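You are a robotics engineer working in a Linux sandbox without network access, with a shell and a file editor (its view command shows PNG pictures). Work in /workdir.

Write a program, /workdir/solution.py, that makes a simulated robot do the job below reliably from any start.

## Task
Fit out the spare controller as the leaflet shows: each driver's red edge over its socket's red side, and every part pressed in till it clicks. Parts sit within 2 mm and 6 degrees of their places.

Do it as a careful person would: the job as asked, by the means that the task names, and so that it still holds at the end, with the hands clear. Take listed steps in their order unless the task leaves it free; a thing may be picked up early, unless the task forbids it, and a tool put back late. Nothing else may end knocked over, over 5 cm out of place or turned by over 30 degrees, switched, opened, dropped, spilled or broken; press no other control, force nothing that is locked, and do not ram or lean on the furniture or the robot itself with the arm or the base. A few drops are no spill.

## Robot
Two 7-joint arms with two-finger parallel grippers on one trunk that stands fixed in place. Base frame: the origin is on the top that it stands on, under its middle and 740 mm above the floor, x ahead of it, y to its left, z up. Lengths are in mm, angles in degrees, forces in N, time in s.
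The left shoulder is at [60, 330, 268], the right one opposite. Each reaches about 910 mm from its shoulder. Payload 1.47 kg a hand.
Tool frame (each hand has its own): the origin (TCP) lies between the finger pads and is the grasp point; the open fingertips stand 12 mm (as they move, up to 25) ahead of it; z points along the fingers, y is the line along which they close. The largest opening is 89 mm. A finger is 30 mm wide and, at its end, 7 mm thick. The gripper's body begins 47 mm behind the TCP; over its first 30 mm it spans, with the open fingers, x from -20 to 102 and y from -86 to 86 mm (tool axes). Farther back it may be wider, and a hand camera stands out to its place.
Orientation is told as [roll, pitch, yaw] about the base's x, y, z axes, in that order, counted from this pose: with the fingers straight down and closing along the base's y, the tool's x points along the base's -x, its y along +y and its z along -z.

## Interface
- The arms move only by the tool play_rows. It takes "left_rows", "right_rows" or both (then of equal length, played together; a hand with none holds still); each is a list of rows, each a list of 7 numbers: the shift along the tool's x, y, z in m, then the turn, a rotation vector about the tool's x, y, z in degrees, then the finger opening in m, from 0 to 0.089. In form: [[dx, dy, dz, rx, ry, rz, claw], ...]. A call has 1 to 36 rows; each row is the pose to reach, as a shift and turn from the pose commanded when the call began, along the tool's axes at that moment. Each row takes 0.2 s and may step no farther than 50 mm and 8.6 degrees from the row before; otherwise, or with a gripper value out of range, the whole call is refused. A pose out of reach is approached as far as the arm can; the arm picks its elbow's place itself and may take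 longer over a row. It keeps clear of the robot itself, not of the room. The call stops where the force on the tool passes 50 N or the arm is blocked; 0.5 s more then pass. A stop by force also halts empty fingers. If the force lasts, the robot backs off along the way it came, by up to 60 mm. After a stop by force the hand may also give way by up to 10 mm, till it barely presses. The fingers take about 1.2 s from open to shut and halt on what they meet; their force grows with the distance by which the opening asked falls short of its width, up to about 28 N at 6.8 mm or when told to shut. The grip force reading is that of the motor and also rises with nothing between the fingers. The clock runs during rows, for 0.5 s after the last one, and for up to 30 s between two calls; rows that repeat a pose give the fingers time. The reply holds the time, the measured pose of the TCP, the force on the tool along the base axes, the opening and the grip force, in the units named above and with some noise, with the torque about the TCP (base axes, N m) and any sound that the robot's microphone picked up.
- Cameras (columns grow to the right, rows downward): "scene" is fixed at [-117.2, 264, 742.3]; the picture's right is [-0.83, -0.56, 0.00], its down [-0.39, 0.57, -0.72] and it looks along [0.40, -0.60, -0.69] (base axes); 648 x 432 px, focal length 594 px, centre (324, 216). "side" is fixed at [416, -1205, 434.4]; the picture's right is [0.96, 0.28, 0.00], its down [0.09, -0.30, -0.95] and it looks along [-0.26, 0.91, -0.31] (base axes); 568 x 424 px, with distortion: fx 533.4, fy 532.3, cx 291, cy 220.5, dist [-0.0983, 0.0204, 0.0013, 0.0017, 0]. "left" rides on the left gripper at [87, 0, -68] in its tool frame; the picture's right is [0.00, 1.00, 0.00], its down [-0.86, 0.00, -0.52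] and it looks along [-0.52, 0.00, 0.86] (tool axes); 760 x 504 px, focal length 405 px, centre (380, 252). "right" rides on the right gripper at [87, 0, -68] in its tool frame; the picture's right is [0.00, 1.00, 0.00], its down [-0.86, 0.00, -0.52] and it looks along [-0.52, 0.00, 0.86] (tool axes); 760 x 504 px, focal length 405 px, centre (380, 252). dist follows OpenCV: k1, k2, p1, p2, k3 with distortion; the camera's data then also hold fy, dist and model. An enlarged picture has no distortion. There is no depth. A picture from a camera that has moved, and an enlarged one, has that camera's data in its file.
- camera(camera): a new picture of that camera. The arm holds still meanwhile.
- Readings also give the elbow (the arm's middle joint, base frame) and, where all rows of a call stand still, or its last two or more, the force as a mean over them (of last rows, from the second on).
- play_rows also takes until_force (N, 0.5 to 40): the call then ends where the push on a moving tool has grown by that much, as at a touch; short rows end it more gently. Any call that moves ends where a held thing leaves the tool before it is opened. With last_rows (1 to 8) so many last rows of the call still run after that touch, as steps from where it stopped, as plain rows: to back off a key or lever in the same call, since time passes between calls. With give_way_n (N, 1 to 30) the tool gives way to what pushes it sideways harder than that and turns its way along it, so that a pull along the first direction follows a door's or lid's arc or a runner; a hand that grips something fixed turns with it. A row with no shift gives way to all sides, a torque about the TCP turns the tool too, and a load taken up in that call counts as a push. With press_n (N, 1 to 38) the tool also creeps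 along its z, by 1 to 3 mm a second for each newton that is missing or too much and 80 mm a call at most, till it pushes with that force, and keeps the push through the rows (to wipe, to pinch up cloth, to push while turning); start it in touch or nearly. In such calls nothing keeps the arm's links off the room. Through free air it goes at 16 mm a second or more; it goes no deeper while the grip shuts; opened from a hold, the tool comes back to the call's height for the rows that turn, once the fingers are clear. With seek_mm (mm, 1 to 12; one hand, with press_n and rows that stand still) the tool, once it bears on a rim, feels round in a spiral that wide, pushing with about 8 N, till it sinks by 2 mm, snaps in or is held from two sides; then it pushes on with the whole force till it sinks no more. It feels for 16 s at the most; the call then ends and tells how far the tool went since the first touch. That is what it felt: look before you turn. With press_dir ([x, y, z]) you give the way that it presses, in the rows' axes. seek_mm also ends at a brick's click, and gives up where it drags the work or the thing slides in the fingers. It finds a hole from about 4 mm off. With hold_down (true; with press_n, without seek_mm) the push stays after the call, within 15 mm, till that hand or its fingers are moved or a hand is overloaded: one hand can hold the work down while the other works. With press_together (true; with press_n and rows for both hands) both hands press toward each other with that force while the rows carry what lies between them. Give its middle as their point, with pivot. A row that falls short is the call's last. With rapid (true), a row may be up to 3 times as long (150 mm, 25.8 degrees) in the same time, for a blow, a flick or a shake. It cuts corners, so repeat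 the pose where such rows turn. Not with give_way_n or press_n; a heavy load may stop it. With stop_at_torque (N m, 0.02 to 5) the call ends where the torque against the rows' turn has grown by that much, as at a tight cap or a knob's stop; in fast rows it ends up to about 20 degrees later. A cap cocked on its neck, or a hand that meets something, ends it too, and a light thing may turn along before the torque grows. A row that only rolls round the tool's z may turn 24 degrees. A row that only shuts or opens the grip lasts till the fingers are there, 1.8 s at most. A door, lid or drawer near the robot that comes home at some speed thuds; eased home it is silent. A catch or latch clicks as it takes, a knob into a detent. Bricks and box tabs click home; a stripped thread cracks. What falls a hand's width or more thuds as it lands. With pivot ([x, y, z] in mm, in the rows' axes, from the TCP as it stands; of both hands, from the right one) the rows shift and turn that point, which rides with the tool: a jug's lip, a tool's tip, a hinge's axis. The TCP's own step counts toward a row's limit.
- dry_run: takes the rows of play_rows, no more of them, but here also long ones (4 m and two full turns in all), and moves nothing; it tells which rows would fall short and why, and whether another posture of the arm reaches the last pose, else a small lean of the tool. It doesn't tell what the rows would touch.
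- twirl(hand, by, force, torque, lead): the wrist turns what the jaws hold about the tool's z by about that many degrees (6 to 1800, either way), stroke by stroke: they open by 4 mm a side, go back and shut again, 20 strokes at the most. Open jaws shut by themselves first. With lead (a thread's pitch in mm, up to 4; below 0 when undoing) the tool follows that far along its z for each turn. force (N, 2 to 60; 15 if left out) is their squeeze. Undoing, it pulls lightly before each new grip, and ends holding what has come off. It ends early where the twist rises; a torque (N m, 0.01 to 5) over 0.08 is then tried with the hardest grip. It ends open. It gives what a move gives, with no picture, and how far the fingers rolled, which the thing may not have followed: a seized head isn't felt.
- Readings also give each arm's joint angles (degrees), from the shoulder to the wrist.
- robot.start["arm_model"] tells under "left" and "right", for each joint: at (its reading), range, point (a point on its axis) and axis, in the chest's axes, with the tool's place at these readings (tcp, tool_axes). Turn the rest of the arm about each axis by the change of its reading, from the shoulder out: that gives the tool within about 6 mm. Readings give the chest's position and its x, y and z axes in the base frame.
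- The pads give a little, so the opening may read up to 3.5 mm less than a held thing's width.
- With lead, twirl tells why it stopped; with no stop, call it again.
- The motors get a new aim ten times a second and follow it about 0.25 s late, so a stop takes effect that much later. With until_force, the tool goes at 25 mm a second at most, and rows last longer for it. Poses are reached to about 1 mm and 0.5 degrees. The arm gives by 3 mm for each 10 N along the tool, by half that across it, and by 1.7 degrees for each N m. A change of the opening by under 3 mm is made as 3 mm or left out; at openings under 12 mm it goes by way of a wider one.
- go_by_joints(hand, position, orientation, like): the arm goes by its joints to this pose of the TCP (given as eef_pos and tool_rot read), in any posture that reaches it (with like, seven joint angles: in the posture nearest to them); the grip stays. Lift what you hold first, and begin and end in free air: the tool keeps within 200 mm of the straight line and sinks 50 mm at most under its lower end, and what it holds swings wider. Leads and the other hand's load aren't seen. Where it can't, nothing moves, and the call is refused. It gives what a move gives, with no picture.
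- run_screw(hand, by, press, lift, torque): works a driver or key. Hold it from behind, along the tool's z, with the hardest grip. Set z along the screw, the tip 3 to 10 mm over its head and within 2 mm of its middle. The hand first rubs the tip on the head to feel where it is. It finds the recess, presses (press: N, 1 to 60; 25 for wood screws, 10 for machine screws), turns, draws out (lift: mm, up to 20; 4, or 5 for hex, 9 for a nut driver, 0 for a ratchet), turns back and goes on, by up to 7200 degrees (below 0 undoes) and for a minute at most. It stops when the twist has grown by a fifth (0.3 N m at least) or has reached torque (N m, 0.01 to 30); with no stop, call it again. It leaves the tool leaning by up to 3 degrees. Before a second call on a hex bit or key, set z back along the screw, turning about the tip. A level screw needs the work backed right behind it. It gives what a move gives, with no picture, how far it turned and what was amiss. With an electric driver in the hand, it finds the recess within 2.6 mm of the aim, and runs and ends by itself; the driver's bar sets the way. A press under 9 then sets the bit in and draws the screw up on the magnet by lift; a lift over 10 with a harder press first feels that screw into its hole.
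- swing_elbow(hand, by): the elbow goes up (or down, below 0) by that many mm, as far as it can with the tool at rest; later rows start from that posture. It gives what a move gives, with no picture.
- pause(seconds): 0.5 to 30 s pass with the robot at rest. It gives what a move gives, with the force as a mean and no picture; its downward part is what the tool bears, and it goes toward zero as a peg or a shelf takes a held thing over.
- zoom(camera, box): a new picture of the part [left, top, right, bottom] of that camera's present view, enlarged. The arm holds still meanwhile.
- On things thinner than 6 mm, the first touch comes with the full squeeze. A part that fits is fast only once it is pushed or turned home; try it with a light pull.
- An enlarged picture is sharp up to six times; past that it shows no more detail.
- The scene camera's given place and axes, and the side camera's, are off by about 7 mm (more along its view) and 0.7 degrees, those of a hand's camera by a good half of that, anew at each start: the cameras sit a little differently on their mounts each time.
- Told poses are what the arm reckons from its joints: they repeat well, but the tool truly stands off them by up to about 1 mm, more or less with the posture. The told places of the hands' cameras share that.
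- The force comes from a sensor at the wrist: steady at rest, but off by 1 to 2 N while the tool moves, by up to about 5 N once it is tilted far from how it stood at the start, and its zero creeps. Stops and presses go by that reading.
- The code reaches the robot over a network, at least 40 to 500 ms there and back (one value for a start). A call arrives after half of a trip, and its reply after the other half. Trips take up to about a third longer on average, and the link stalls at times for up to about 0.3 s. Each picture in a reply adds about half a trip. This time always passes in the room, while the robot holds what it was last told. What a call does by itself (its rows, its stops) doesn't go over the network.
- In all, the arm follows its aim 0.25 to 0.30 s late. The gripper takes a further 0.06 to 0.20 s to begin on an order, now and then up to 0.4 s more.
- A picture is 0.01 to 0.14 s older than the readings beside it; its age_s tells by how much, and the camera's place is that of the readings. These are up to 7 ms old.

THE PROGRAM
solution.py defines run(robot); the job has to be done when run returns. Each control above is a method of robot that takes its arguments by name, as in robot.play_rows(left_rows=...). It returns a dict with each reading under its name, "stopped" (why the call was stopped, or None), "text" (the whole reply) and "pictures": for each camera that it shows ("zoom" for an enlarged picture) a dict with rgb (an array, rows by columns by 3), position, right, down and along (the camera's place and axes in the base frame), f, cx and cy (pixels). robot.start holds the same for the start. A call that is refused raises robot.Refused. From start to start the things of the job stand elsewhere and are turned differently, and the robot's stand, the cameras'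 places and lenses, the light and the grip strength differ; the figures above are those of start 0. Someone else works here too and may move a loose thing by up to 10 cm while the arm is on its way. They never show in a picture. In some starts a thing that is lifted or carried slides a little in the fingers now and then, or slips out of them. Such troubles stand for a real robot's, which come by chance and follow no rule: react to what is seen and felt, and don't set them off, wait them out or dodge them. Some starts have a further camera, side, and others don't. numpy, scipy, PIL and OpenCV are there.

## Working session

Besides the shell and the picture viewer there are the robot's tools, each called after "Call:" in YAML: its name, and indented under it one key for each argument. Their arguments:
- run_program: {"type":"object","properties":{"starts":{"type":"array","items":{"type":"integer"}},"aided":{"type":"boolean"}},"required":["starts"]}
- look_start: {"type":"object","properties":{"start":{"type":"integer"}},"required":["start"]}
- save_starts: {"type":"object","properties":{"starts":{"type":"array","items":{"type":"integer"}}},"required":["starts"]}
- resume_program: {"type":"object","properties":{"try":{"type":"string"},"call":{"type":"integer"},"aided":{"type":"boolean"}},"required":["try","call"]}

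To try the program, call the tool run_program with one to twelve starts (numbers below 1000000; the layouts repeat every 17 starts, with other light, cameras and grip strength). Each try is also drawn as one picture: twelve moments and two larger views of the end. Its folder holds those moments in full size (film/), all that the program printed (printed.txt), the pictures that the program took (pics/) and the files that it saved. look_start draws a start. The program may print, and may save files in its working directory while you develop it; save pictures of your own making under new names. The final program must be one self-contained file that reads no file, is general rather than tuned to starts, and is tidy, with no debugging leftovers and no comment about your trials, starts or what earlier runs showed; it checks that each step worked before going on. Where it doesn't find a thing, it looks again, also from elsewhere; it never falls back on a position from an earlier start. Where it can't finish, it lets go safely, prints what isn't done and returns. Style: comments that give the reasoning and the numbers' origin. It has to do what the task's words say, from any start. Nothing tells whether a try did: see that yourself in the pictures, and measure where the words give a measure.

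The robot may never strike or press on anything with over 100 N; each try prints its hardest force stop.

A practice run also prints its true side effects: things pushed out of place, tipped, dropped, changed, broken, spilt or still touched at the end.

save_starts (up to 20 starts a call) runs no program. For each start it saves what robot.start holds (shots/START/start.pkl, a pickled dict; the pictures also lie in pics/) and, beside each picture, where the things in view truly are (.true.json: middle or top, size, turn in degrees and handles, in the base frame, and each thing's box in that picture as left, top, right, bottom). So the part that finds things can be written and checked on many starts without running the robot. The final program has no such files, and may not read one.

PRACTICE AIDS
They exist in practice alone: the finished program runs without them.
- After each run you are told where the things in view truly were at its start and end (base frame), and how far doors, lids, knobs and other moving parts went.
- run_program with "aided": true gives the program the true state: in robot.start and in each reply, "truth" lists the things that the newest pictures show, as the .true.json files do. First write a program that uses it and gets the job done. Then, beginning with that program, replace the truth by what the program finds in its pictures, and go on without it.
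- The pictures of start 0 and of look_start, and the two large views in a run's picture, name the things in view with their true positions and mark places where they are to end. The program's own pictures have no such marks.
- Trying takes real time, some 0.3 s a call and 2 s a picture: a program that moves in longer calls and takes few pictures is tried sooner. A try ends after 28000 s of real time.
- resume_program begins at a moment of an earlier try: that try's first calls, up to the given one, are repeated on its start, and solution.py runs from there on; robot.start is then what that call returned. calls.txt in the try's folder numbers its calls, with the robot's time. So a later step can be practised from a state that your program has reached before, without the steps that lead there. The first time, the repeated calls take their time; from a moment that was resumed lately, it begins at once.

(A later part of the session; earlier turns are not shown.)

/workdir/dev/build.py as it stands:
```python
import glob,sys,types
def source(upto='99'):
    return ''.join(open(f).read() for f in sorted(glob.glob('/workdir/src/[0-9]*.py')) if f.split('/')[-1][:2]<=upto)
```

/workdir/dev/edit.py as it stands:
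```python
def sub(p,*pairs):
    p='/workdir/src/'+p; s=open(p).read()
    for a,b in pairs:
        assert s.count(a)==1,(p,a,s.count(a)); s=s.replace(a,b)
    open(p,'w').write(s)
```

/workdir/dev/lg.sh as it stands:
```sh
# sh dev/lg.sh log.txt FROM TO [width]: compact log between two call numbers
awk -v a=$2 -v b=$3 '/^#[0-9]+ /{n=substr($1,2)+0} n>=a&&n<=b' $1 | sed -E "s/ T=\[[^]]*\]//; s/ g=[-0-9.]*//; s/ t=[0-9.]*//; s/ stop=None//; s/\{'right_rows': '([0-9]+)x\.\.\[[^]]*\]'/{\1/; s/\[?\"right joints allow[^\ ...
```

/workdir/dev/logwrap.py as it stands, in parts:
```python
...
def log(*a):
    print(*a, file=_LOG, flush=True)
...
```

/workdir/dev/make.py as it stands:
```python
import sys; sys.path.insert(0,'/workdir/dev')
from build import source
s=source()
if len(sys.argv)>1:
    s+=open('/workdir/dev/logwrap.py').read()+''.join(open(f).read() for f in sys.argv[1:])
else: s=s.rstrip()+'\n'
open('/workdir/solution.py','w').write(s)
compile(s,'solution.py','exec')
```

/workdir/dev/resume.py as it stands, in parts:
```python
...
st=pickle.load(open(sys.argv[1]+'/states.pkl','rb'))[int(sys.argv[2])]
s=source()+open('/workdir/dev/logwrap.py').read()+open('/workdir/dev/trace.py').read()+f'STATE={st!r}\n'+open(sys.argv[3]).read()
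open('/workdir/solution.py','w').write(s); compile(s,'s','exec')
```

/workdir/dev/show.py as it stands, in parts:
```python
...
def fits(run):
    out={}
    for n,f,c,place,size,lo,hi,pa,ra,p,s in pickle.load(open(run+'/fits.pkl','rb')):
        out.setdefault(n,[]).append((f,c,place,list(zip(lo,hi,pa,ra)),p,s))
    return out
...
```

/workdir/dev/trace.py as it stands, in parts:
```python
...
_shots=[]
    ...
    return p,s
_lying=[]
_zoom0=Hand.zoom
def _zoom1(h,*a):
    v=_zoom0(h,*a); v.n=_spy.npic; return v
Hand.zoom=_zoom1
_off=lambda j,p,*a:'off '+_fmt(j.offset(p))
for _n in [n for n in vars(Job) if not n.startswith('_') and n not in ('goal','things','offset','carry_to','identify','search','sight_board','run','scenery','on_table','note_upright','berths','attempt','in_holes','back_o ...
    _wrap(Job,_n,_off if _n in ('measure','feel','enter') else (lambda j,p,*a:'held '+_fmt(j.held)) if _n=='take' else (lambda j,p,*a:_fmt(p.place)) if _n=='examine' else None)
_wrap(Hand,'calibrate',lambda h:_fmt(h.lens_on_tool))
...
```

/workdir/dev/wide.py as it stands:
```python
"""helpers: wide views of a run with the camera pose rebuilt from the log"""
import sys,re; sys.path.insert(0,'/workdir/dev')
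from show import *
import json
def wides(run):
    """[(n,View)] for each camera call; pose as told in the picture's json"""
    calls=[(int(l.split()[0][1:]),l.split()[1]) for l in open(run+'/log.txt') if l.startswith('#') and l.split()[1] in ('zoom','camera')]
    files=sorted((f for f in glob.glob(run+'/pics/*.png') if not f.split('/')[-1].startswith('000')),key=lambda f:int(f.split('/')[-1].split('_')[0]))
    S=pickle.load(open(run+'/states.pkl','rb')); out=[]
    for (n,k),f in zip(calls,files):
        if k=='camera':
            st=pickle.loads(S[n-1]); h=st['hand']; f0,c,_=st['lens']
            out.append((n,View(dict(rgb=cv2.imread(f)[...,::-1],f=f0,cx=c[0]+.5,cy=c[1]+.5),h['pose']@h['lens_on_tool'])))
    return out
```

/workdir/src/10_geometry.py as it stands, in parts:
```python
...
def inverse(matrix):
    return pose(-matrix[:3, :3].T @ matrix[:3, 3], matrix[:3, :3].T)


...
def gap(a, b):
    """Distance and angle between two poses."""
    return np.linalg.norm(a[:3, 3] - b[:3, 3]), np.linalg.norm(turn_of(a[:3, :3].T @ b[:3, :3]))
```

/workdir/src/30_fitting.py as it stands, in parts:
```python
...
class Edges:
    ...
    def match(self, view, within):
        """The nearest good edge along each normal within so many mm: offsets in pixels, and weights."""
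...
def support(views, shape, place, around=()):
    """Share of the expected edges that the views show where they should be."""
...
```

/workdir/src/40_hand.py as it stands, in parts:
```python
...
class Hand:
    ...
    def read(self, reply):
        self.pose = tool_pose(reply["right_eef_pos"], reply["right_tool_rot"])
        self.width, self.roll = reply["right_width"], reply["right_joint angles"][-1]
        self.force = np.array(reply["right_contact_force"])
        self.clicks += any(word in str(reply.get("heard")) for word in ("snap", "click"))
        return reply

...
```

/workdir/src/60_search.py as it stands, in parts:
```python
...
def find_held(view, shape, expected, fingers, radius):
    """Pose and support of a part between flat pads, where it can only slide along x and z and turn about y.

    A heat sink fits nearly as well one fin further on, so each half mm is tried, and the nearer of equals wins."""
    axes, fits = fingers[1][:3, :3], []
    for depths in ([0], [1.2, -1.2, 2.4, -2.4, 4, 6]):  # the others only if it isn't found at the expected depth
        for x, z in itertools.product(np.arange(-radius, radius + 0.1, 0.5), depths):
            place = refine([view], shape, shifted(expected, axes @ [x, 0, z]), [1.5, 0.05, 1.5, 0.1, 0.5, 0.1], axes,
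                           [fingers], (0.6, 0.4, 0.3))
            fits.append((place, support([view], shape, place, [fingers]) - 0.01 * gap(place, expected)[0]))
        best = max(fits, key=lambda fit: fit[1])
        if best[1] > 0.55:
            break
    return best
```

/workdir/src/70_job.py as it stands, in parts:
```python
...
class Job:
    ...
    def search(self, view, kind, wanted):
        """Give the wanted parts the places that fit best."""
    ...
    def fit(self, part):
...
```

View /tmp/s.png

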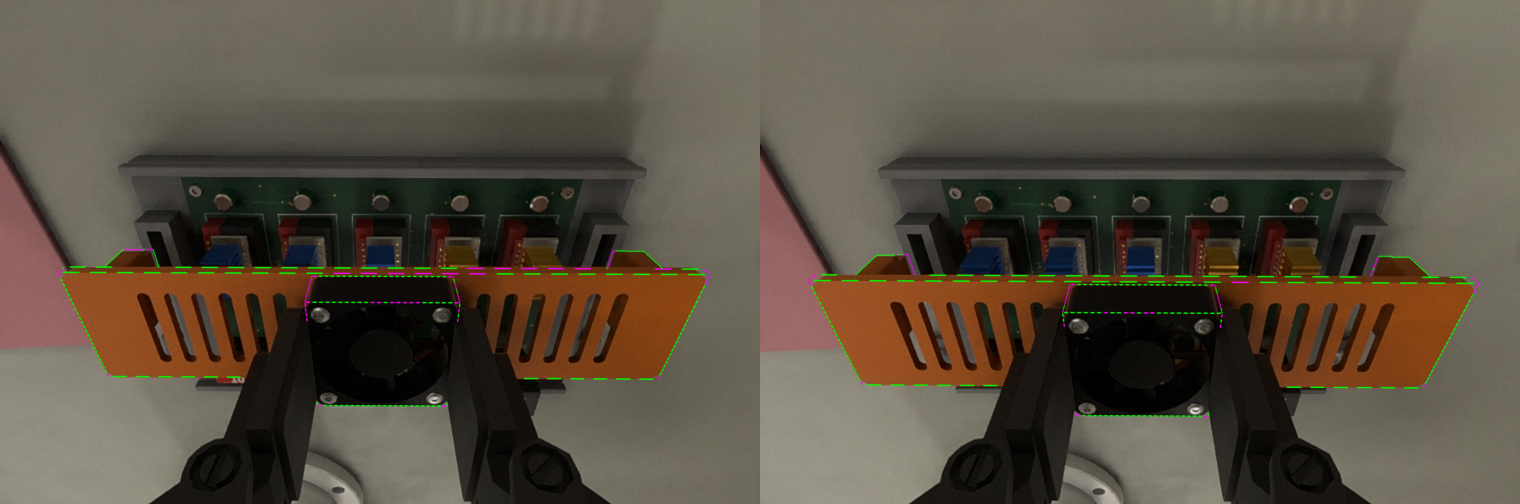

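```bash
cd /workdir && python3 - <<'E'
exec(open('dev/edit.py').read())
sub('60_search.py',
('''            fits.append((place, support([view], shape, place, [fingers]) - 0.01 * gap(place, expected)[0]))
        best = max(fits, key=lambda fit: fit[1])
''','''            fits.append((place, support([view], shape, place, [fingers])))
        best = max(fits, key=lambda fit: fit[1] - 0.01 * gap(fit[0], expected)[0])
'''))
s=open('dev/trace.py').read()
s=s.replace("_lying=[]\n","""_lying=[]
_find_held=find_held
def find_held(view,shape,expected,fingers,radius):
    p,s=_find_held(view,shape,expected,fingers,radius)
    log(f'   heldfit pic{_spy.npic} s={s:.2f} d={(inverse(expected)@p)[:3,3]}')
    _shots.append((_spy.npic,view.f,view.centre,view.place,view.size,shape.low,shape.high,shape.paints,shape.radii,p,s))
    return p,s
""",1)
open('dev/trace.py','w').write(s)
E
python3 dev/make.py dev/trace.py
```

```text
(no output)
```

Call:
run_program:
  starts: [24,27,19,21,22,23,25,26]

```text
start 24: the program ran to its end; ended at 471 s after 400 calls; force stops 0; side effects: none; picture: runs/031_start24/film.png
truly, at the start (base frame, mm): blue stepper driver middle [180.0, -141.0, 16.0], turned -101.0 degrees; blue stepper driver middle [241.0, -102.0, 16.0], turned -101.0 degrees; blue stepper driver middle [282.0, -161.0, 16.0], turned -101.0 degrees; gold stepper driver middle [231.0, -151.0, 16.0], turned -101.0 degrees; gold stepper driver middle [189.0, -92.0, 16.0], turned -101.0 degrees; red fuse middle [307.0, -525.0, 15.0], turned -114.0 degrees; blue fuse middle [223.0, -487.0, 15.0], turned -114.0 degrees; yellow fuse middle [265.0, -506.0, 15.0], turned -114.0 degrees; bed relay middle [349.0, -544.0, 22.0], turned -114.0 degrees;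 fan bridge middle [331.0, -320.0, 22.0], turned -88.0 degrees; carriage leaflet middle [549.0, 188.0, 133.0], turned -90.0 degrees; carriage wheel middle [230.0, -12.0, 17.0], turned -90.0 degrees; thumb nut middle [266.0, 160.0, 41.0], turned -90.0 degrees; wheel stand middle [230.0, -12.0, 9.0], turned -90.0 degrees; carriage wheel middle [266.0, 160.0, 19.0], turned -90.0 degrees; antistatic mat middle [236.0, -127.0, 2.0], turned -101.0 degrees
truly, at the end (base frame, mm): blue stepper driver middle [277.0, -305.0, 26.0], turned -90.0 degrees; blue stepper driver middle [277.0, -247.0, 26.0], turned -90.0 degrees; blue stepper driver middle [277.0, -276.0, 26.0], turned -90.0 degrees; gold stepper driver middle [277.0, -363.0, 26.0], turned -90.0 degrees; gold stepper driver middle [277.0, -334.0, 26.0], turned -90.0 degrees; red fuse middle [221.0, -243.0, 24.0], turned -90.0 degrees; blue fuse middle [221.0, -281.0, 24.0], turned -90.0 degrees; yellow fuse middle [221.0, -319.0, 24.0], turned -90.0 degrees; bed relay middle [221.0, -359.0, 30.0], turned -90.0 degrees; fan bridge middle [277.0, -305.0, 36.0], turned -90.0 degrees; carriage leaflet middle [549.0, 188.0, 133.0], turned -90.0 degrees; controller leaflet middle [531.0, -363.0, 133.0], turned -85.0 degrees; fuse stand middle [286.0, -515.0, 7.0], turned -114.0 degrees; carriage wheel middle [230.0, -12.0, 17.0], turned -90.0 degrees; thumb nut middle [266.0, 160.0, 41.0], turned -90.0 degrees; antistatic mat middle [236.0, -127.0, 2.0], turned -101.0 degrees
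All ten parts are pressed home.

start 27: the program ran to its end; ended at 948 s after 577 calls; force stops 0; side effects: none; picture: runs/031_start27/film.png
truly, at the start (base frame, mm): blue stepper driver middle [148.0, -250.0, 16.0], turned -87.0 degrees; blue stepper driver middle [197.0, -198.0, 16.0], turned -87.0 degrees; blue stepper driver middle [252.0, -245.0, 16.0], turned -87.0 degrees; gold stepper driver middle [200.0, -248.0, 16.0], turned -87.0 degrees; gold stepper driver middle [145.0, -200.0, 16.0], turned -87.0 degrees; red fuse middle [249.0, -606.0, 15.0], turned -64.0 degrees; blue fuse middle [166.0, -646.0, 15.0], turned -64.0 degrees; yellow fuse middle [207.0, -626.0, 15.0], turned -64.0 degrees; bed relay middle [290.0, -586.0, 22.0], turned -64.0 degrees; fan bridge middle [312.0, -438.0, 22.0], turned -108.0 degrees; carriage leaflet middle [549.0, 88.0, 133.0], turned -90.0 degrees; thumb nut middle [266.0, 60.0, 41.0], turned -90.0 degrees; thumb nut middle [266.0, 116.0, 41.0], turned -90.0 degrees; front plate middle [236.0, 88.0, 38.0], turned -90.0 degrees; carriage wheel middle [230.0, -112.0, 17.0], turned -90.0 degrees; thumb nut middle [205.0, 88.0, 41.0], turned -90.0 degrees
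truly, at the end (base frame, mm): blue stepper driver middle [277.0, -405.0, 26.0], turned -90.0 degrees; blue stepper driver middle [277.0, -376.0, 26.0], turned -90.0 degrees; blue stepper driver middle [277.0, -347.0, 26.0], turned -90.0 degrees; gold stepper driver middle [277.0, -434.0, 26.0], turned -90.0 degrees; gold stepper driver middle [277.0, -463.0, 26.0], turned -90.0 degrees; red fuse middle [221.0, -343.0, 24.0], turned -90.0 degrees; blue fuse middle [221.0, -381.0, 24.0], turned -90.0 degrees; yellow fuse middle [221.0, -419.0, 24.0], turned -90.0 degrees; bed relay middle [221.0, -459.0, 30.0], turned -90.0 degrees; fan bridge middle [277.0, -405.0, 36.0], turned -90.0 degrees; carriage leaflet middle [549.0, 88.0, 133.0], turned -90.0 degrees; thumb nut middle [266.0, 60.0, 41.0], turned -90.0 degrees; antistatic mat middle [198.0, -223.0, 2.0], turned -87.0 degrees; thumb nut middle [266.0, 116.0, 41.0], turned -90.0 degrees; front plate middle [236.0, 88.0, 38.0], turned -90.0 degrees; carriage wheel middle [230.0, -112.0, 17.0], turned -90.0 degrees
blue driver in socket X: it is no longer where it was seen
fan bridge in its posts: it is out of reach
fan bridge in its posts: the arm was stopped on its way
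All ten parts are pressed home.

start 19: the program ran to its end; ended at 573 s after 428 calls; force stops 0; side effects: none; picture: runs/031_start19/film.png
truly, at the start (base frame, mm): blue stepper driver middle [181.0, -239.0, 16.0], turned -96.0 degrees; blue stepper driver middle [238.0, -195.0, 16.0], turned -96.0 degrees; blue stepper driver middle [284.0, -251.0, 16.0], turned -96.0 degrees; gold stepper driver middle [232.0, -245.0, 16.0], turned -96.0 degrees; gold stepper driver middle [186.0, -190.0, 16.0], turned -96.0 degrees; red fuse middle [304.0, -584.0, 15.0], turned -113.0 degrees; blue fuse middle [219.0, -548.0, 15.0], turned -113.0 degrees; yellow fuse middle [261.0, -566.0, 15.0], turned -113.0 degrees; bed relay middle [346.0, -602.0, 22.0], turned -113.0 degrees; fan bridge middle [369.0, -406.0, 22.0], turned -87.0 degrees; carriage leaflet middle [549.0, 88.0, 133.0], turned -90.0 degrees; thumb nut middle [266.0, 60.0, 41.0], turned -90.0 degrees; carriage wheel middle [230.0, -112.0, 17.0], turned -90.0 degrees; carriage wheel middle [266.0, 60.0, 19.0], turned -90.0 degrees; thumb nut middle [266.0, 116.0, 41.0], turned -90.0 degrees; front plate middle [236.0, 88.0, 38.0], turned -90.0 degrees
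truly, at the end (base frame, mm): blue stepper driver middle [277.0, -405.0, 26.0], turned -90.0 degrees; blue stepper driver middle [277.0, -347.0, 26.0], turned -90.0 degrees; blue stepper driver middle [277.0, -376.0, 26.0], turned -90.0 degrees; gold stepper driver middle [277.0, -463.0, 26.0], turned -90.0 degrees; gold stepper driver middle [277.0, -434.0, 26.0], turned -90.0 degrees; red fuse middle [221.0, -343.0, 24.0], turned -90.0 degrees; blue fuse middle [221.0, -381.0, 24.0], turned -90.0 degrees; yellow fuse middle [221.0, -419.0, 24.0], turned -90.0 degrees; bed relay middle [221.0, -459.0, 30.0], turned -90.0 degrees; fan bridge middle [277.0, -405.0, 36.0], turned -90.0 degrees; carriage leaflet middle [549.0, 88.0, 133.0], turned -90.0 degrees; thumb nut middle [266.0, 60.0, 41.0], turned -90.0 degrees; antistatic mat middle [235.0, -220.0, 2.0], turned -96.0 degrees; carriage wheel middle [230.0, -112.0, 17.0], turned -90.0 degrees; carriage wheel middle [266.0, 60.0, 19.0], turned -90.0 degrees; thumb nut middle [266.0, 116.0, 41.0], turned -90.0 degrees
fan bridge in its posts: the board is not seen
All ten parts are pressed home.

start 21: the program ran to its end; ended at 504 s after 393 calls; force stops 0; side effects: none; picture: runs/031_start21/film.png
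truly, at the start (base frame, mm): blue stepper driver middle [193.0, -248.0, 16.0], turned -95.0 degrees; blue stepper driver middle [250.0, -202.0, 16.0], turned -95.0 degrees; blue stepper driver middle [297.0, -257.0, 16.0], turned -95.0 degrees; gold stepper driver middle [245.0, -252.0, 16.0], turned -95.0 degrees; gold stepper driver middle [198.0, -198.0, 16.0], turned -95.0 degrees; red fuse middle [336.0, -573.0, 15.0], turned -92.0 degrees; blue fuse middle [244.0, -569.0, 15.0], turned -92.0 degrees; yellow fuse middle [290.0, -571.0, 15.0], turned -92.0 degrees; bed relay middle [382.0, -574.0, 22.0], turned -92.0 degrees; fan bridge middle [375.0, -411.0, 22.0], turned -99.0 degrees; carriage leaflet middle [549.0, 88.0, 133.0], turned -90.0 degrees; controller leaflet middle [547.0, -455.0, 133.0], turned -90.0 degrees; thumb nut middle [266.0, 60.0, 41.0], turned -90.0 degrees; carriage wheel middle [266.0, 60.0, 19.0], turned -90.0 degrees; carriage wheel middle [230.0, -112.0, 17.0], turned -90.0 degrees; thumb nut middle [266.0, 116.0, 41.0], turned -90.0 degrees
truly, at the end (base frame, mm): blue stepper driver middle [277.0, -405.0, 26.0], turned -90.0 degrees; blue stepper driver middle [277.0, -347.0, 26.0], turned -90.0 degrees; blue stepper driver middle [277.0, -376.0, 26.0], turned -90.0 degrees; gold stepper driver middle [277.0, -463.0, 26.0], turned -90.0 degrees; gold stepper driver middle [277.0, -434.0, 26.0], turned -90.0 degrees; red fuse middle [221.0, -343.0, 24.0], turned -90.0 degrees; blue fuse middle [221.0, -381.0, 24.0], turned -90.0 degrees; yellow fuse middle [221.0, -419.0, 24.0], turned -90.0 degrees; bed relay middle [221.0, -459.0, 30.0], turned -90.0 degrees; fan bridge middle [277.0, -405.0, 36.0], turned -90.0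 degrees; carriage leaflet middle [549.0, 88.0, 133.0], turned -90.0 degrees; carriage wheel middle [230.0, -112.0, 17.0], turned -90.0 degrees; wheel stand middle [230.0, -112.0, 9.0], turned -90.0 degrees; antistatic mat middle [247.0, -227.0, 2.0], turned -95.0 degrees; controller leaflet middle [547.0, -455.0, 133.0], turned -90.0 degrees; fuse stand middle [313.0, -571.0, 7.0], turned -92.0 degrees
All ten parts are pressed home.

start 22: the program ran to its end; ended at 815 s after 540 calls; force stops 0; side effects: none; picture: runs/031_start22/film.png
truly, at the start (base frame, mm): blue stepper driver middle [134.0, -230.0, 16.0], turned -101.0 degrees; blue stepper driver middle [194.0, -191.0, 16.0], turned -101.0 degrees; blue stepper driver middle [236.0, -250.0, 16.0], turned -101.0 degrees; gold stepper driver middle [185.0, -240.0, 16.0], turned -101.0 degrees; gold stepper driver middle [143.0, -181.0, 16.0], turned -101.0 degrees; red fuse middle [234.0, -578.0, 15.0], turned -86.0 degrees; blue fuse middle [142.0, -585.0, 15.0], turned -86.0 degrees; yellow fuse middle [188.0, -582.0, 15.0], turned -86.0 degrees; bed relay middle [280.0, -575.0, 22.0], turned -86.0 degrees; fan bridge middle [341.0, -405.0, 22.0], turned -90.0 degrees; carriage leaflet middle [549.0, 88.0, 133.0], turned -90.0 degrees; thumb nut middle [266.0, 60.0, 41.0], turned -90.0 degrees; carriage wheel middle [266.0, 60.0, 19.0], turned -90.0 degrees; carriage wheel middle [230.0, -112.0, 17.0], turned -90.0 degrees; thumb nut middle [266.0, 116.0, 41.0], turned -90.0 degrees; front plate middle [236.0, 88.0, 38.0], turned -90.0 degrees
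truly, at the end (base frame, mm): blue stepper driver middle [277.0, -405.0, 26.0], turned -90.0 degrees; blue stepper driver middle [277.0, -347.0, 26.0], turned -90.0 degrees; blue stepper driver middle [277.0, -376.0, 26.0], turned -90.0 degrees; gold stepper driver middle [277.0, -463.0, 26.0], turned -90.0 degrees; gold stepper driver middle [277.0, -434.0, 26.0], turned -90.0 degrees; red fuse middle [221.0, -343.0, 24.0], turned -90.0 degrees; blue fuse middle [221.0, -381.0, 24.0], turned -90.0 degrees; yellow fuse middle [221.0, -419.0, 24.0], turned -90.0 degrees; bed relay middle [221.0, -459.0, 30.0], turned -90.0 degrees; fan bridge middle [277.0, -405.0, 36.0], turned -90.0 degrees; carriage leaflet middle [549.0, 88.0, 133.0], turned -90.0 degrees; thumb nut middle [266.0, 60.0, 41.0], turned -90.0 degrees; carriage wheel middle [266.0, 60.0, 19.0], turned -90.0 degrees; carriage wheel middle [230.0, -112.0, 17.0], turned -90.0 degrees; thumb nut middle [266.0, 116.0, 41.0], turned -90.0 degrees; front plate middle [236.0, 88.0, 38.0], turned -90.0 degrees
blue driver in socket Z: it is out of reach
blue driver in socket Z: it is out of reach
gold driver in socket E2: it is no longer where it was seen
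All ten parts are pressed home.

start 23: the program ran to its end; ended at 522 s after 402 calls; force stops 0; side effects: none; picture: runs/031_start23/film.png
truly, at the start (base frame, mm): blue stepper driver middle [284.0, -258.0, 16.0], turned -91.0 degrees; blue stepper driver middle [337.0, -209.0, 16.0], turned -91.0 degrees; blue stepper driver middle [388.0, -260.0, 16.0], turned -91.0 degrees; gold stepper driver middle [336.0, -259.0, 16.0], turned -91.0 degrees; gold stepper driver middle [285.0, -208.0, 16.0], turned -91.0 degrees; red fuse middle [207.0, -599.0, 15.0], turned -91.0 degrees; blue fuse middle [115.0, -597.0, 15.0], turned -91.0 degrees; yellow fuse middle [161.0, -598.0, 15.0], turned -91.0 degrees; bed relay middle [253.0, -600.0, 22.0], turned -91.0 degrees; fan bridge middle [366.0, -442.0, 22.0], turned -121.0 degrees; carriage leaflet middle [549.0, 88.0, 133.0], turned -90.0 degrees; thumb nut middle [266.0, 60.0, 41.0], turned -90.0 degrees; antistatic mat middle [337.0, -234.0, 2.0], turned -91.0 degrees; fuse stand middle [184.0, -599.0, 7.0], turned -91.0 degrees; carriage wheel middle [230.0, -112.0, 17.0], turned -90.0 degrees; carriage wheel middle [266.0, 60.0, 19.0], turned -90.0 degrees
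truly, at the end (base frame, mm): blue stepper driver middle [277.0, -405.0, 26.0], turned -90.0 degrees; blue stepper driver middle [277.0, -347.0, 26.0], turned -90.0 degrees; blue stepper driver middle [277.0, -376.0, 26.0], turned -90.0 degrees; gold stepper driver middle [277.0, -463.0, 26.0], turned -90.0 degrees; gold stepper driver middle [277.0, -434.0, 26.0], turned -90.0 degrees; red fuse middle [221.0, -343.0, 24.0], turned -90.0 degrees; blue fuse middle [221.0, -381.0, 24.0], turned -90.0 degrees; yellow fuse middle [221.0, -419.0, 24.0], turned -90.0 degrees; bed relay middle [221.0, -459.0, 30.0], turned -90.0 degrees; fan bridge middle [277.0, -405.0, 36.0], turned -90.0 degrees; carriage leaflet middle [549.0, 88.0, 133.0], turned -90.0 degrees; thumb nut middle [266.0, 60.0, 41.0], turned -90.0 degrees; antistatic mat middle [337.0, -234.0, 2.0], turned -91.0 degrees; carriage wheel middle [230.0, -112.0, 17.0], turned -90.0 degrees; carriage wheel middle [266.0, 60.0, 19.0], turned -90.0 degrees; wheel stand middle [230.0, -112.0, 9.0], turned -90.0 degrees
All ten parts are pressed home.

start 25: the program ran to its end; ended at 650 s after 529 calls; force stops 0; side effects: none; picture: runs/031_start25/film.png
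truly, at the start (base frame, mm): blue stepper driver middle [139.0, -252.0, 16.0], turned -98.0 degrees; blue stepper driver middle [197.0, -209.0, 16.0], turned -98.0 degrees; blue stepper driver middle [242.0, -266.0, 16.0], turned -98.0 degrees; gold stepper driver middle [190.0, -259.0, 16.0], turned -98.0 degrees; gold stepper driver middle [146.0, -202.0, 16.0], turned -98.0 degrees; red fuse middle [182.0, -569.0, 15.0], turned -80.0 degrees; blue fuse middle [91.0, -585.0, 15.0], turned -80.0 degrees; yellow fuse middle [137.0, -577.0, 15.0], turned -80.0 degrees; bed relay middle [227.0, -561.0, 22.0], turned -80.0 degrees; fan bridge middle [383.0, -342.0, 22.0], turned -117.0 degrees; carriage leaflet middle [549.0, 88.0, 133.0], turned -90.0 degrees; thumb nut middle [266.0, 60.0, 41.0], turned -90.0 degrees; carriage wheel middle [266.0, 60.0, 19.0], turned -90.0 degrees; carriage wheel middle [230.0, -112.0, 17.0], turned -90.0 degrees; thumb nut middle [266.0, 116.0, 41.0], turned -90.0 degrees; front plate middle [236.0, 88.0, 38.0], turned -90.0 degrees
truly, at the end (base frame, mm): blue stepper driver middle [277.0, -405.0, 26.0], turned -90.0 degrees; blue stepper driver middle [277.0, -347.0, 26.0], turned -90.0 degrees; blue stepper driver middle [277.0, -376.0, 26.0], turned -90.0 degrees; gold stepper driver middle [277.0, -463.0, 26.0], turned -90.0 degrees; gold stepper driver middle [277.0, -434.0, 26.0], turned -90.0 degrees; red fuse middle [221.0, -343.0, 24.0], turned -90.0 degrees; blue fuse middle [221.0, -381.0, 24.0], turned -90.0 degrees; yellow fuse middle [221.0, -419.0, 24.0], turned -90.0 degrees; bed relay middle [221.0, -459.0, 30.0], turned -90.0 degrees; fan bridge middle [277.0, -405.0, 36.0], turned -90.0 degrees; carriage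 leaflet middle [549.0, 88.0, 133.0], turned -90.0 degrees; thumb nut middle [266.0, 60.0, 41.0], turned -90.0 degrees; carriage wheel middle [266.0, 60.0, 19.0], turned -90.0 degrees; carriage wheel middle [230.0, -112.0, 17.0], turned -90.0 degrees; thumb nut middle [266.0, 116.0, 41.0], turned -90.0 degrees; front plate middle [236.0, 88.0, 38.0], turned -90.0 degrees
blue driver in socket Z: it is out of reach
blue driver in socket Z: it is out of reach
All ten parts are pressed home.

start 26: the program ran to its end; ended at 530 s after 424 calls; force stops 0; side effects: none; picture: runs/031_start26/film.png
truly, at the start (base frame, mm): blue stepper driver middle [254.0, -244.0, 16.0], turned -85.0 degrees; blue stepper driver middle [302.0, -189.0, 16.0], turned -85.0 degrees; blue stepper driver middle [358.0, -235.0, 16.0], turned -85.0 degrees; gold stepper driver middle [306.0, -239.0, 16.0], turned -85.0 degrees; gold stepper driver middle [250.0, -194.0, 16.0], turned -85.0 degrees; red fuse middle [341.0, -579.0, 15.0], turned -64.0 degrees; blue fuse middle [258.0, -619.0, 15.0], turned -64.0 degrees; yellow fuse middle [299.0, -599.0, 15.0], turned -64.0 degrees; bed relay middle [382.0, -559.0, 22.0], turned -64.0 degrees; fan bridge middle [372.0, -414.0, 22.0], turned -79.0 degrees; carriage leaflet middle [549.0, 88.0, 133.0], turned -90.0 degrees; thumb nut middle [266.0, 60.0, 41.0], turned -90.0 degrees; thumb nut middle [266.0, 116.0, 41.0], turned -90.0 degrees; carriage wheel middle [266.0, 60.0, 19.0], turned -90.0 degrees; front plate middle [236.0, 88.0, 38.0], turned -90.0 degrees; carriage wheel middle [230.0, -112.0, 17.0], turned -90.0 degrees
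truly, at the end (base frame, mm): blue stepper driver middle [277.0, -405.0, 26.0], turned -90.0 degrees; blue stepper driver middle [277.0, -376.0, 26.0], turned -90.0 degrees; blue stepper driver middle [277.0, -347.0, 26.0], turned -90.0 degrees; gold stepper driver middle [277.0, -463.0, 26.0], turned -90.0 degrees; gold stepper driver middle [277.0, -434.0, 26.0], turned -90.0 degrees; red fuse middle [221.0, -343.0, 24.0], turned -90.0 degrees; blue fuse middle [221.0, -381.0, 24.0], turned -90.0 degrees; yellow fuse middle [221.0, -419.0, 24.0], turned -90.0 degrees; bed relay middle [221.0, -459.0, 30.0], turned -90.0 degrees; fan bridge middle [277.0, -405.0, 36.0], turned -90.0 degrees; carriage leaflet middle [549.0, 88.0, 133.0], turned -90.0 degrees; thumb nut middle [266.0, 60.0, 41.0], turned -90.0 degrees; antistatic mat middle [304.0, -214.0, 2.0], turned -85.0 degrees; thumb nut middle [266.0, 116.0, 41.0], turned -90.0 degrees; carriage wheel middle [266.0, 60.0, 19.0], turned -90.0 degrees; front plate middle [236.0, 88.0, 38.0], turned -90.0 degrees
All ten parts are pressed home.
```

```bash
cd /workdir; for s in 27 19 22 25; do python3 dev/sum.py runs/031_start$s | tr '|' '\n' | grep -E "==|!|J|MISS" | cut -c1-420; done; for k in driver fuse relay bridge; do echo -n "$k: "; cat runs/031_*/log.txt | grep -A2 ">> measure.*$k" | grep heldfit | sed -E 's/.* s=([0-9.]+).*/\1/' | sort -n | awk '{a[NR]=$1}END{print a[1],a[2],a[3],a[int(NR/2)],NR}'; done
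```

```text
== 031_start27 All ten parts are pressed home.
blue X# S ![fit it is no longer where it was seen #30] *17 e0.05 s0.09 
red 10 A#192 J *15 e0.2 s-0.0 
bridge#360 S HUNT#379 L(179°,0.24) L(178°,0.23) L(76°,0.38) L(72°,0.59) FETCH#427 down J J J J J ![fit it is out of reach #455] down L(90°,0.63) FETCH#475 J J down L(90°,0.62) TURN_UP#505 J J down ![fit the arm was stopped on its way #517] down s0.67 e0.33 *3 s-0.1 P s-0.1
== 031_start19 All ten parts are pressed home.
bridge#370 *16 e-0.8 ![fit the board is not seen #399] L(1°,0.54) P
== 031_start22 All ten parts are pressed home.
blue Z#98 J J J ![fit it is out of reach #117] S J J J J J ![fit it is out of reach #153] S L(1°,0.74) FETCH#184 down s0.77 e1.01 s1.04 P *22 s0.05 
gold E2#293 ![fit it is no longer where it was seen #298] S s0.84 e0.81 s1.06 P *23 s-0.0 
== 031_start25 All ten parts are pressed home.
blue Z#84 J J J J J J J ![fit it is out of reach #107] S J J J J J ![fit it is out of reach #143] S L(0°,0.88) FETCH#177 down s0.72 e0.98 s0.93 P *20 s-0.0 
driver: 0.72 0.77 0.77 0.87 80
fuse: 0.58 0.63 0.63 0.73 48
relay: 0.72 0.73 0.84 0.88 16
bridge: 0.54 0.55 0.55 0.63 17
```

```bash
cd /workdir && sh dev/lg.sh runs/031_start25/log.txt 84 106 230 | cut -c1-230; grep -E "^#(30|55) |>> pick" runs/031_start25/log.txt | head -5 | cut -c1-120
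```

```text
#84 zoom right
 locate pic84 n=112 r=4 -> [ 276.7 -405.23 20.06][-0.03 0.04 0.05] s=0.87 d=[ 0.36 -0.04 -0.12] cpu=0.2
<< standing 0.02 
<< send_home None 
<< fit None 
>> fit blue driver in socket Z
>> handy blue driver in socket Z
<< handy True 
>> pick blue driver in socket Z [ 276.7 -405.23 20.26][-0.03 0.04 0.05]
#85 {1} p=[276.6, -376.1, 83.1] r=[0.0, -0.2, -179.8] F=[-0.2, 0.2, -0.5] w=24.1 q=[82, -37, -74, 154, 131, -50, -132] 
#86 dry {8} -> "row 2, 3, 4, 5, 6, 7, 8 (row 2: the arm would meet the robot's body; short by 19.0 mm and 1.0 degrees; another posture of the arm reaches the last pose)"
#87 dry {8} -> "row 4, 5 (row 4: the arm would meet the robot's body; short by 18.0 mm and 2.0 degrees; another posture of the arm reaches the last pose)"
#88 dry {8} -> "row 5 (row 5: the arm would meet the robot's body; short by 1.0 mm and 5.0 degrees; another posture of the arm reaches the last pose)"
#89 {7} p=[260.3, -330.6, 330.7] r=[-0.1, -0.4, -179.8] F=[-0.2, -0.3, -0.9] w=24.1 q=[78, -43, -39, 126, 155, -90, -133] 
#90 JOINTS p=[259.9, -330.5, 330.3] r=[0.1, 0.2, -179.8] F=[-0.1, 0.1, -0.7] w=24.1 q=[68, -38, -36, 126, 158, -87, -141] []
#91 dry {8} -> "row 2, 3, 4, 5, 6, 7, 8 (row 2: the arm would meet the robot's body; short by 24.0 mm and 1.0 degrees; another posture of the arm reaches the last pose)"
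#92 dry {8} -> "row 4, 5 (row 4: the arm would meet the robot's body; short by 18.0 mm and 2.0 degrees; another posture of the arm reaches the last pose)"
#93 dry {8} -> "row 5 (row 5: the arm would meet the robot's body; short by 1.0 mm and 5.0 degrees; another posture of the arm reaches the last pose)"
#94 {2} p=[260.2, -329.3, 330.1] r=[0.1, 0.1, -179.8] F=[-0.3, 0.0, -0.8] w=24.1 q=[68, -38, -36, 126, 158, -87, -141] 
#95 JOINTS REFUSED it found no way there; nothing moved
#96 JOINTS p=[491.9, -329.9, 553.6] r=[0.2, 54.8, -179.7] F=[-1.0, -3.0, 0.3] w=24.1 q=[0, -40, 0, 125, 0, 40, 0] []
#97 JOINTS p=[259.7, -329.9, 330.4] r=[0.0, 0.3, 179.9] F=[0.3, -0.2, -0.8] w=24.1 q=[-67, -38, 36, 126, -159, -86, 141] []
#98 dry {8} -> "row 2, 3, 4, 5, 6, 7 (row 2: the arm would meet the robot's body; short by 154.0 mm and 4.0 degrees; another posture of the arm reaches the last pose)"
#99 dry {8} -> "row 2, 3, 4, 5, 6, 7 (row 2: the arm would meet the robot's body; short by 140.0 mm and 6.0 degrees; another posture of the arm reaches the last pose)"
#100 dry {8} -> "row 2, 3, 4, 5, 6, 7 (row 2: the arm would meet the robot's body; short by 115.0 mm and 9.0 degrees; another posture of the arm reaches the last pose)"
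#101 {2} p=[260.2, -329.8, 329.4] r=[0.0, 0.4, -180.0] F=[0.3, -0.2, -0.6] w=24.1 q=[-67, -38, 36, 126, -159, -86, 141] 
#102 JOINTS REFUSED it found no way there; nothing moved
#103 JOINTS p=[491.6, -329.9, 554.4] r=[0.0, 54.9, 179.9] F=[-1.3, -3.0, 0.4] w=24.1 q=[0, -40, 0, 125, 0, 40, 0] []
#104 JOINTS p=[259.8, -330.1, 329.3] r=[0.1, 0.0, 180.0] F=[0.1, -0.2, -0.7] w=24.1 q=[0, -56, 0, 142, 0, 94, 0] []
#105 dry {8} -> "row 2, 3, 4, 5, 6, 7, 8 (row 2: the arm would meet the robot's body; short by 83.0 mm and 2.0 degrees; another posture of the arm reaches the last pose)"
#106 dry {8} -> 'row 3, 4, 5 (row 3: joint 2, 4 at its end (1 is at the shoulder); short by 12.0 mm and 0.0 degrees; another posture of the arm reaches the last pose)'
>> pick blue driver in socket X [ 276.31 -347.28   20.28][-0.    0.    0.02]
#30 zoom right
#55 zoom right
>> pick blue driver in socket Y [ 276.44 -376.09   20.39][-0.06 -0.02 -0.  ]
>> pick blue driver in socket Z [ 276.7  -405.23   20.26][-0.03  0.04  0.05]
```

```bash
cd /workdir && sh dev/lg.sh runs/031_start19/log.txt 397 400 170; for r in runs/031_* runs/030_*; do grep -A2 ">> standing fan" $r/log.txt | grep locate | sed -E 's/.* s=([0-9.]+).*/\1/' ; done | tr '\n' ' '; echo;  cat runs/031_*/log.txt | grep "n=112" | sed -E 's/.* s=([0-9.]+).*/\1/' | sort -n | head -20 | tr '\n' ' '; python3 dev/show.py runs/031_start19 2 1 399 -399
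```

```text
#397 {1} p=[275.8, -404.9, 74.9] r=[0.1, 0.2, 180.0] F=[0.2, 0.0, 0.6] w=48.8 q=[80, -45, -78, 154, 123, -55, -131] 
#398 {4} p=[276.1, -404.2, 106.6] r=[0.1, 0.2, 180.0] F=[0.2, 0.1, 0.4] w=48.8 q=[77, -47, -71, 152, 127, -61, -134] 
<< let_go None 
<< insert None 
>> send_home fan bridge in its posts
>> standing fan bridge in its posts
#399 zoom right
 locate pic399 n=112 r=4 -> [ 277.2 -404.49 19.37][0.09 0.16 0.24] s=0.49 d=[ 0.41 0.43 -0.47] cpu=0.4
<< TROUBLE standing the board is not seen
<< TROUBLE send_home the board is not seen
<< TROUBLE fit the board is not seen
>> regain
#400 {1} p=[275.4, -404.9, 106.7] r=[0.1, 0.2, 180.0] F=[-0.1, 0.0, 0.4] w=54.1 q=[76, -47, -71, 152, 127, -61, -134] 
0.49 0.57 0.56 0.62 0.57 0.59 0.56 0.60 0.59 0.64 0.54 0.59 0.53 0.53 0.61 0.58 0.61 0.75 0.65 0.69 0.56 0.52 0.61 0.56 
0.49 0.53 0.53 0.54 0.54 0.56 0.56 0.57 0.57 0.57 0.58 0.58 0.58 0.59 0.59 0.59 0.59 0.59 0.59 0.60 
```

View /tmp/s.png

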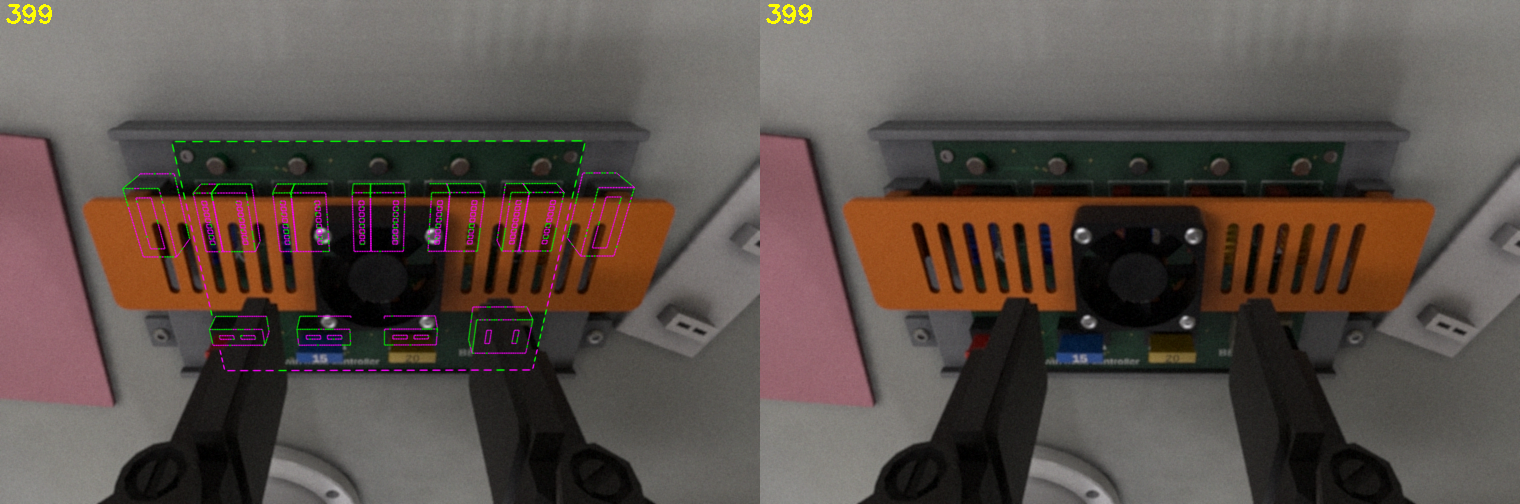

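```bash
cd /workdir && sh dev/lg.sh runs/031_start27/log.txt 360 368 170 | head -24; grep -E "^#[0-9]+ camera" runs/031_start27/log.txt | cut -d' ' -f1 | tr '\n' ' '; python3 - <<'E'
import re
for l in open('/workdir/runs/031_start27/log.txt'):
    m=re.match(r'#(\d+) (play_rows|go_by).* p=(\[.*?\]) r=(\[.*?\]) F=(\[.*?\])',l)
    if m and 30<int(m[1])<362:
        if 'heard' in l and 'snap' not in l or 'go_by' in l: print(m[1],m[2],m[3],m[4],l[-60:].strip())
E
```

```text
#360 zoom right
 locate pic360 n=112 r=4 -> [ 276.21 -405.16 19.88][-0.09 -0.02 -0.05] s=0.94 d=[-0.01 0.14 -0.39] cpu=0.1
<< standing -0.52 
<< send_home None 
<< fit None 
>> fit fan bridge in its posts
>> survey
#361 dry {3} -> 'ok'
#362 {9} p=[384.8, -379.8, 264.6] r=[0.2, 0.0, -179.9] F=[0.3, 0.1, 0.1] w=0.0 q=[-118, -46, 72, 115, -137, -85, 122] 'head pan, tilt: [-49.6, 60.6]']
#363 {1} p=[384.8, -379.7, 264.6] r=[0.2, 0.0, -179.9] F=[0.4, 0.0, 0.1] w=0.0 q=[-118, -46, 72, 115, -137, -85, 122] 'head pan, tilt: [-49.6, 60.6]']
#364 camera right
#365 zoom right
 locate pic365 n=6 r=10 -> [ 391.05 -451.39 7.59][ -0. -0. -14.57] s=0.11 d=[-3.82 2.25 0.59] cpu=0.2
#366 dry {3} -> 'ok'
#367 {7} p=[350.2, -540.4, 220.0] r=[0.1, 0.0, -179.9] F=[0.6, 0.2, 0.0] w=0.0 q=[-151, -39, 86, 112, -140, -75, 102] 'head pan, tilt: [-49.6, 60.6]']
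#368 {1} p=[350.1, -540.1, 220.0] r=[0.2, 0.0, -179.9] F=[0.4, 0.2, -0.2] w=0.0 q=[-150, -39, 86, 112, -140, -75, 103] 'head pan, tilt: [-49.6, 60.6]']
#6 #10 #15 #364 #369 #374 #378 #383 #407 198 go_by [260.2, -330.0, 330.2] [0.0, 0.0, 179.9] -159, -87, 141] stop=None ['head pan, tilt: [-49.6, 60.6]']
```

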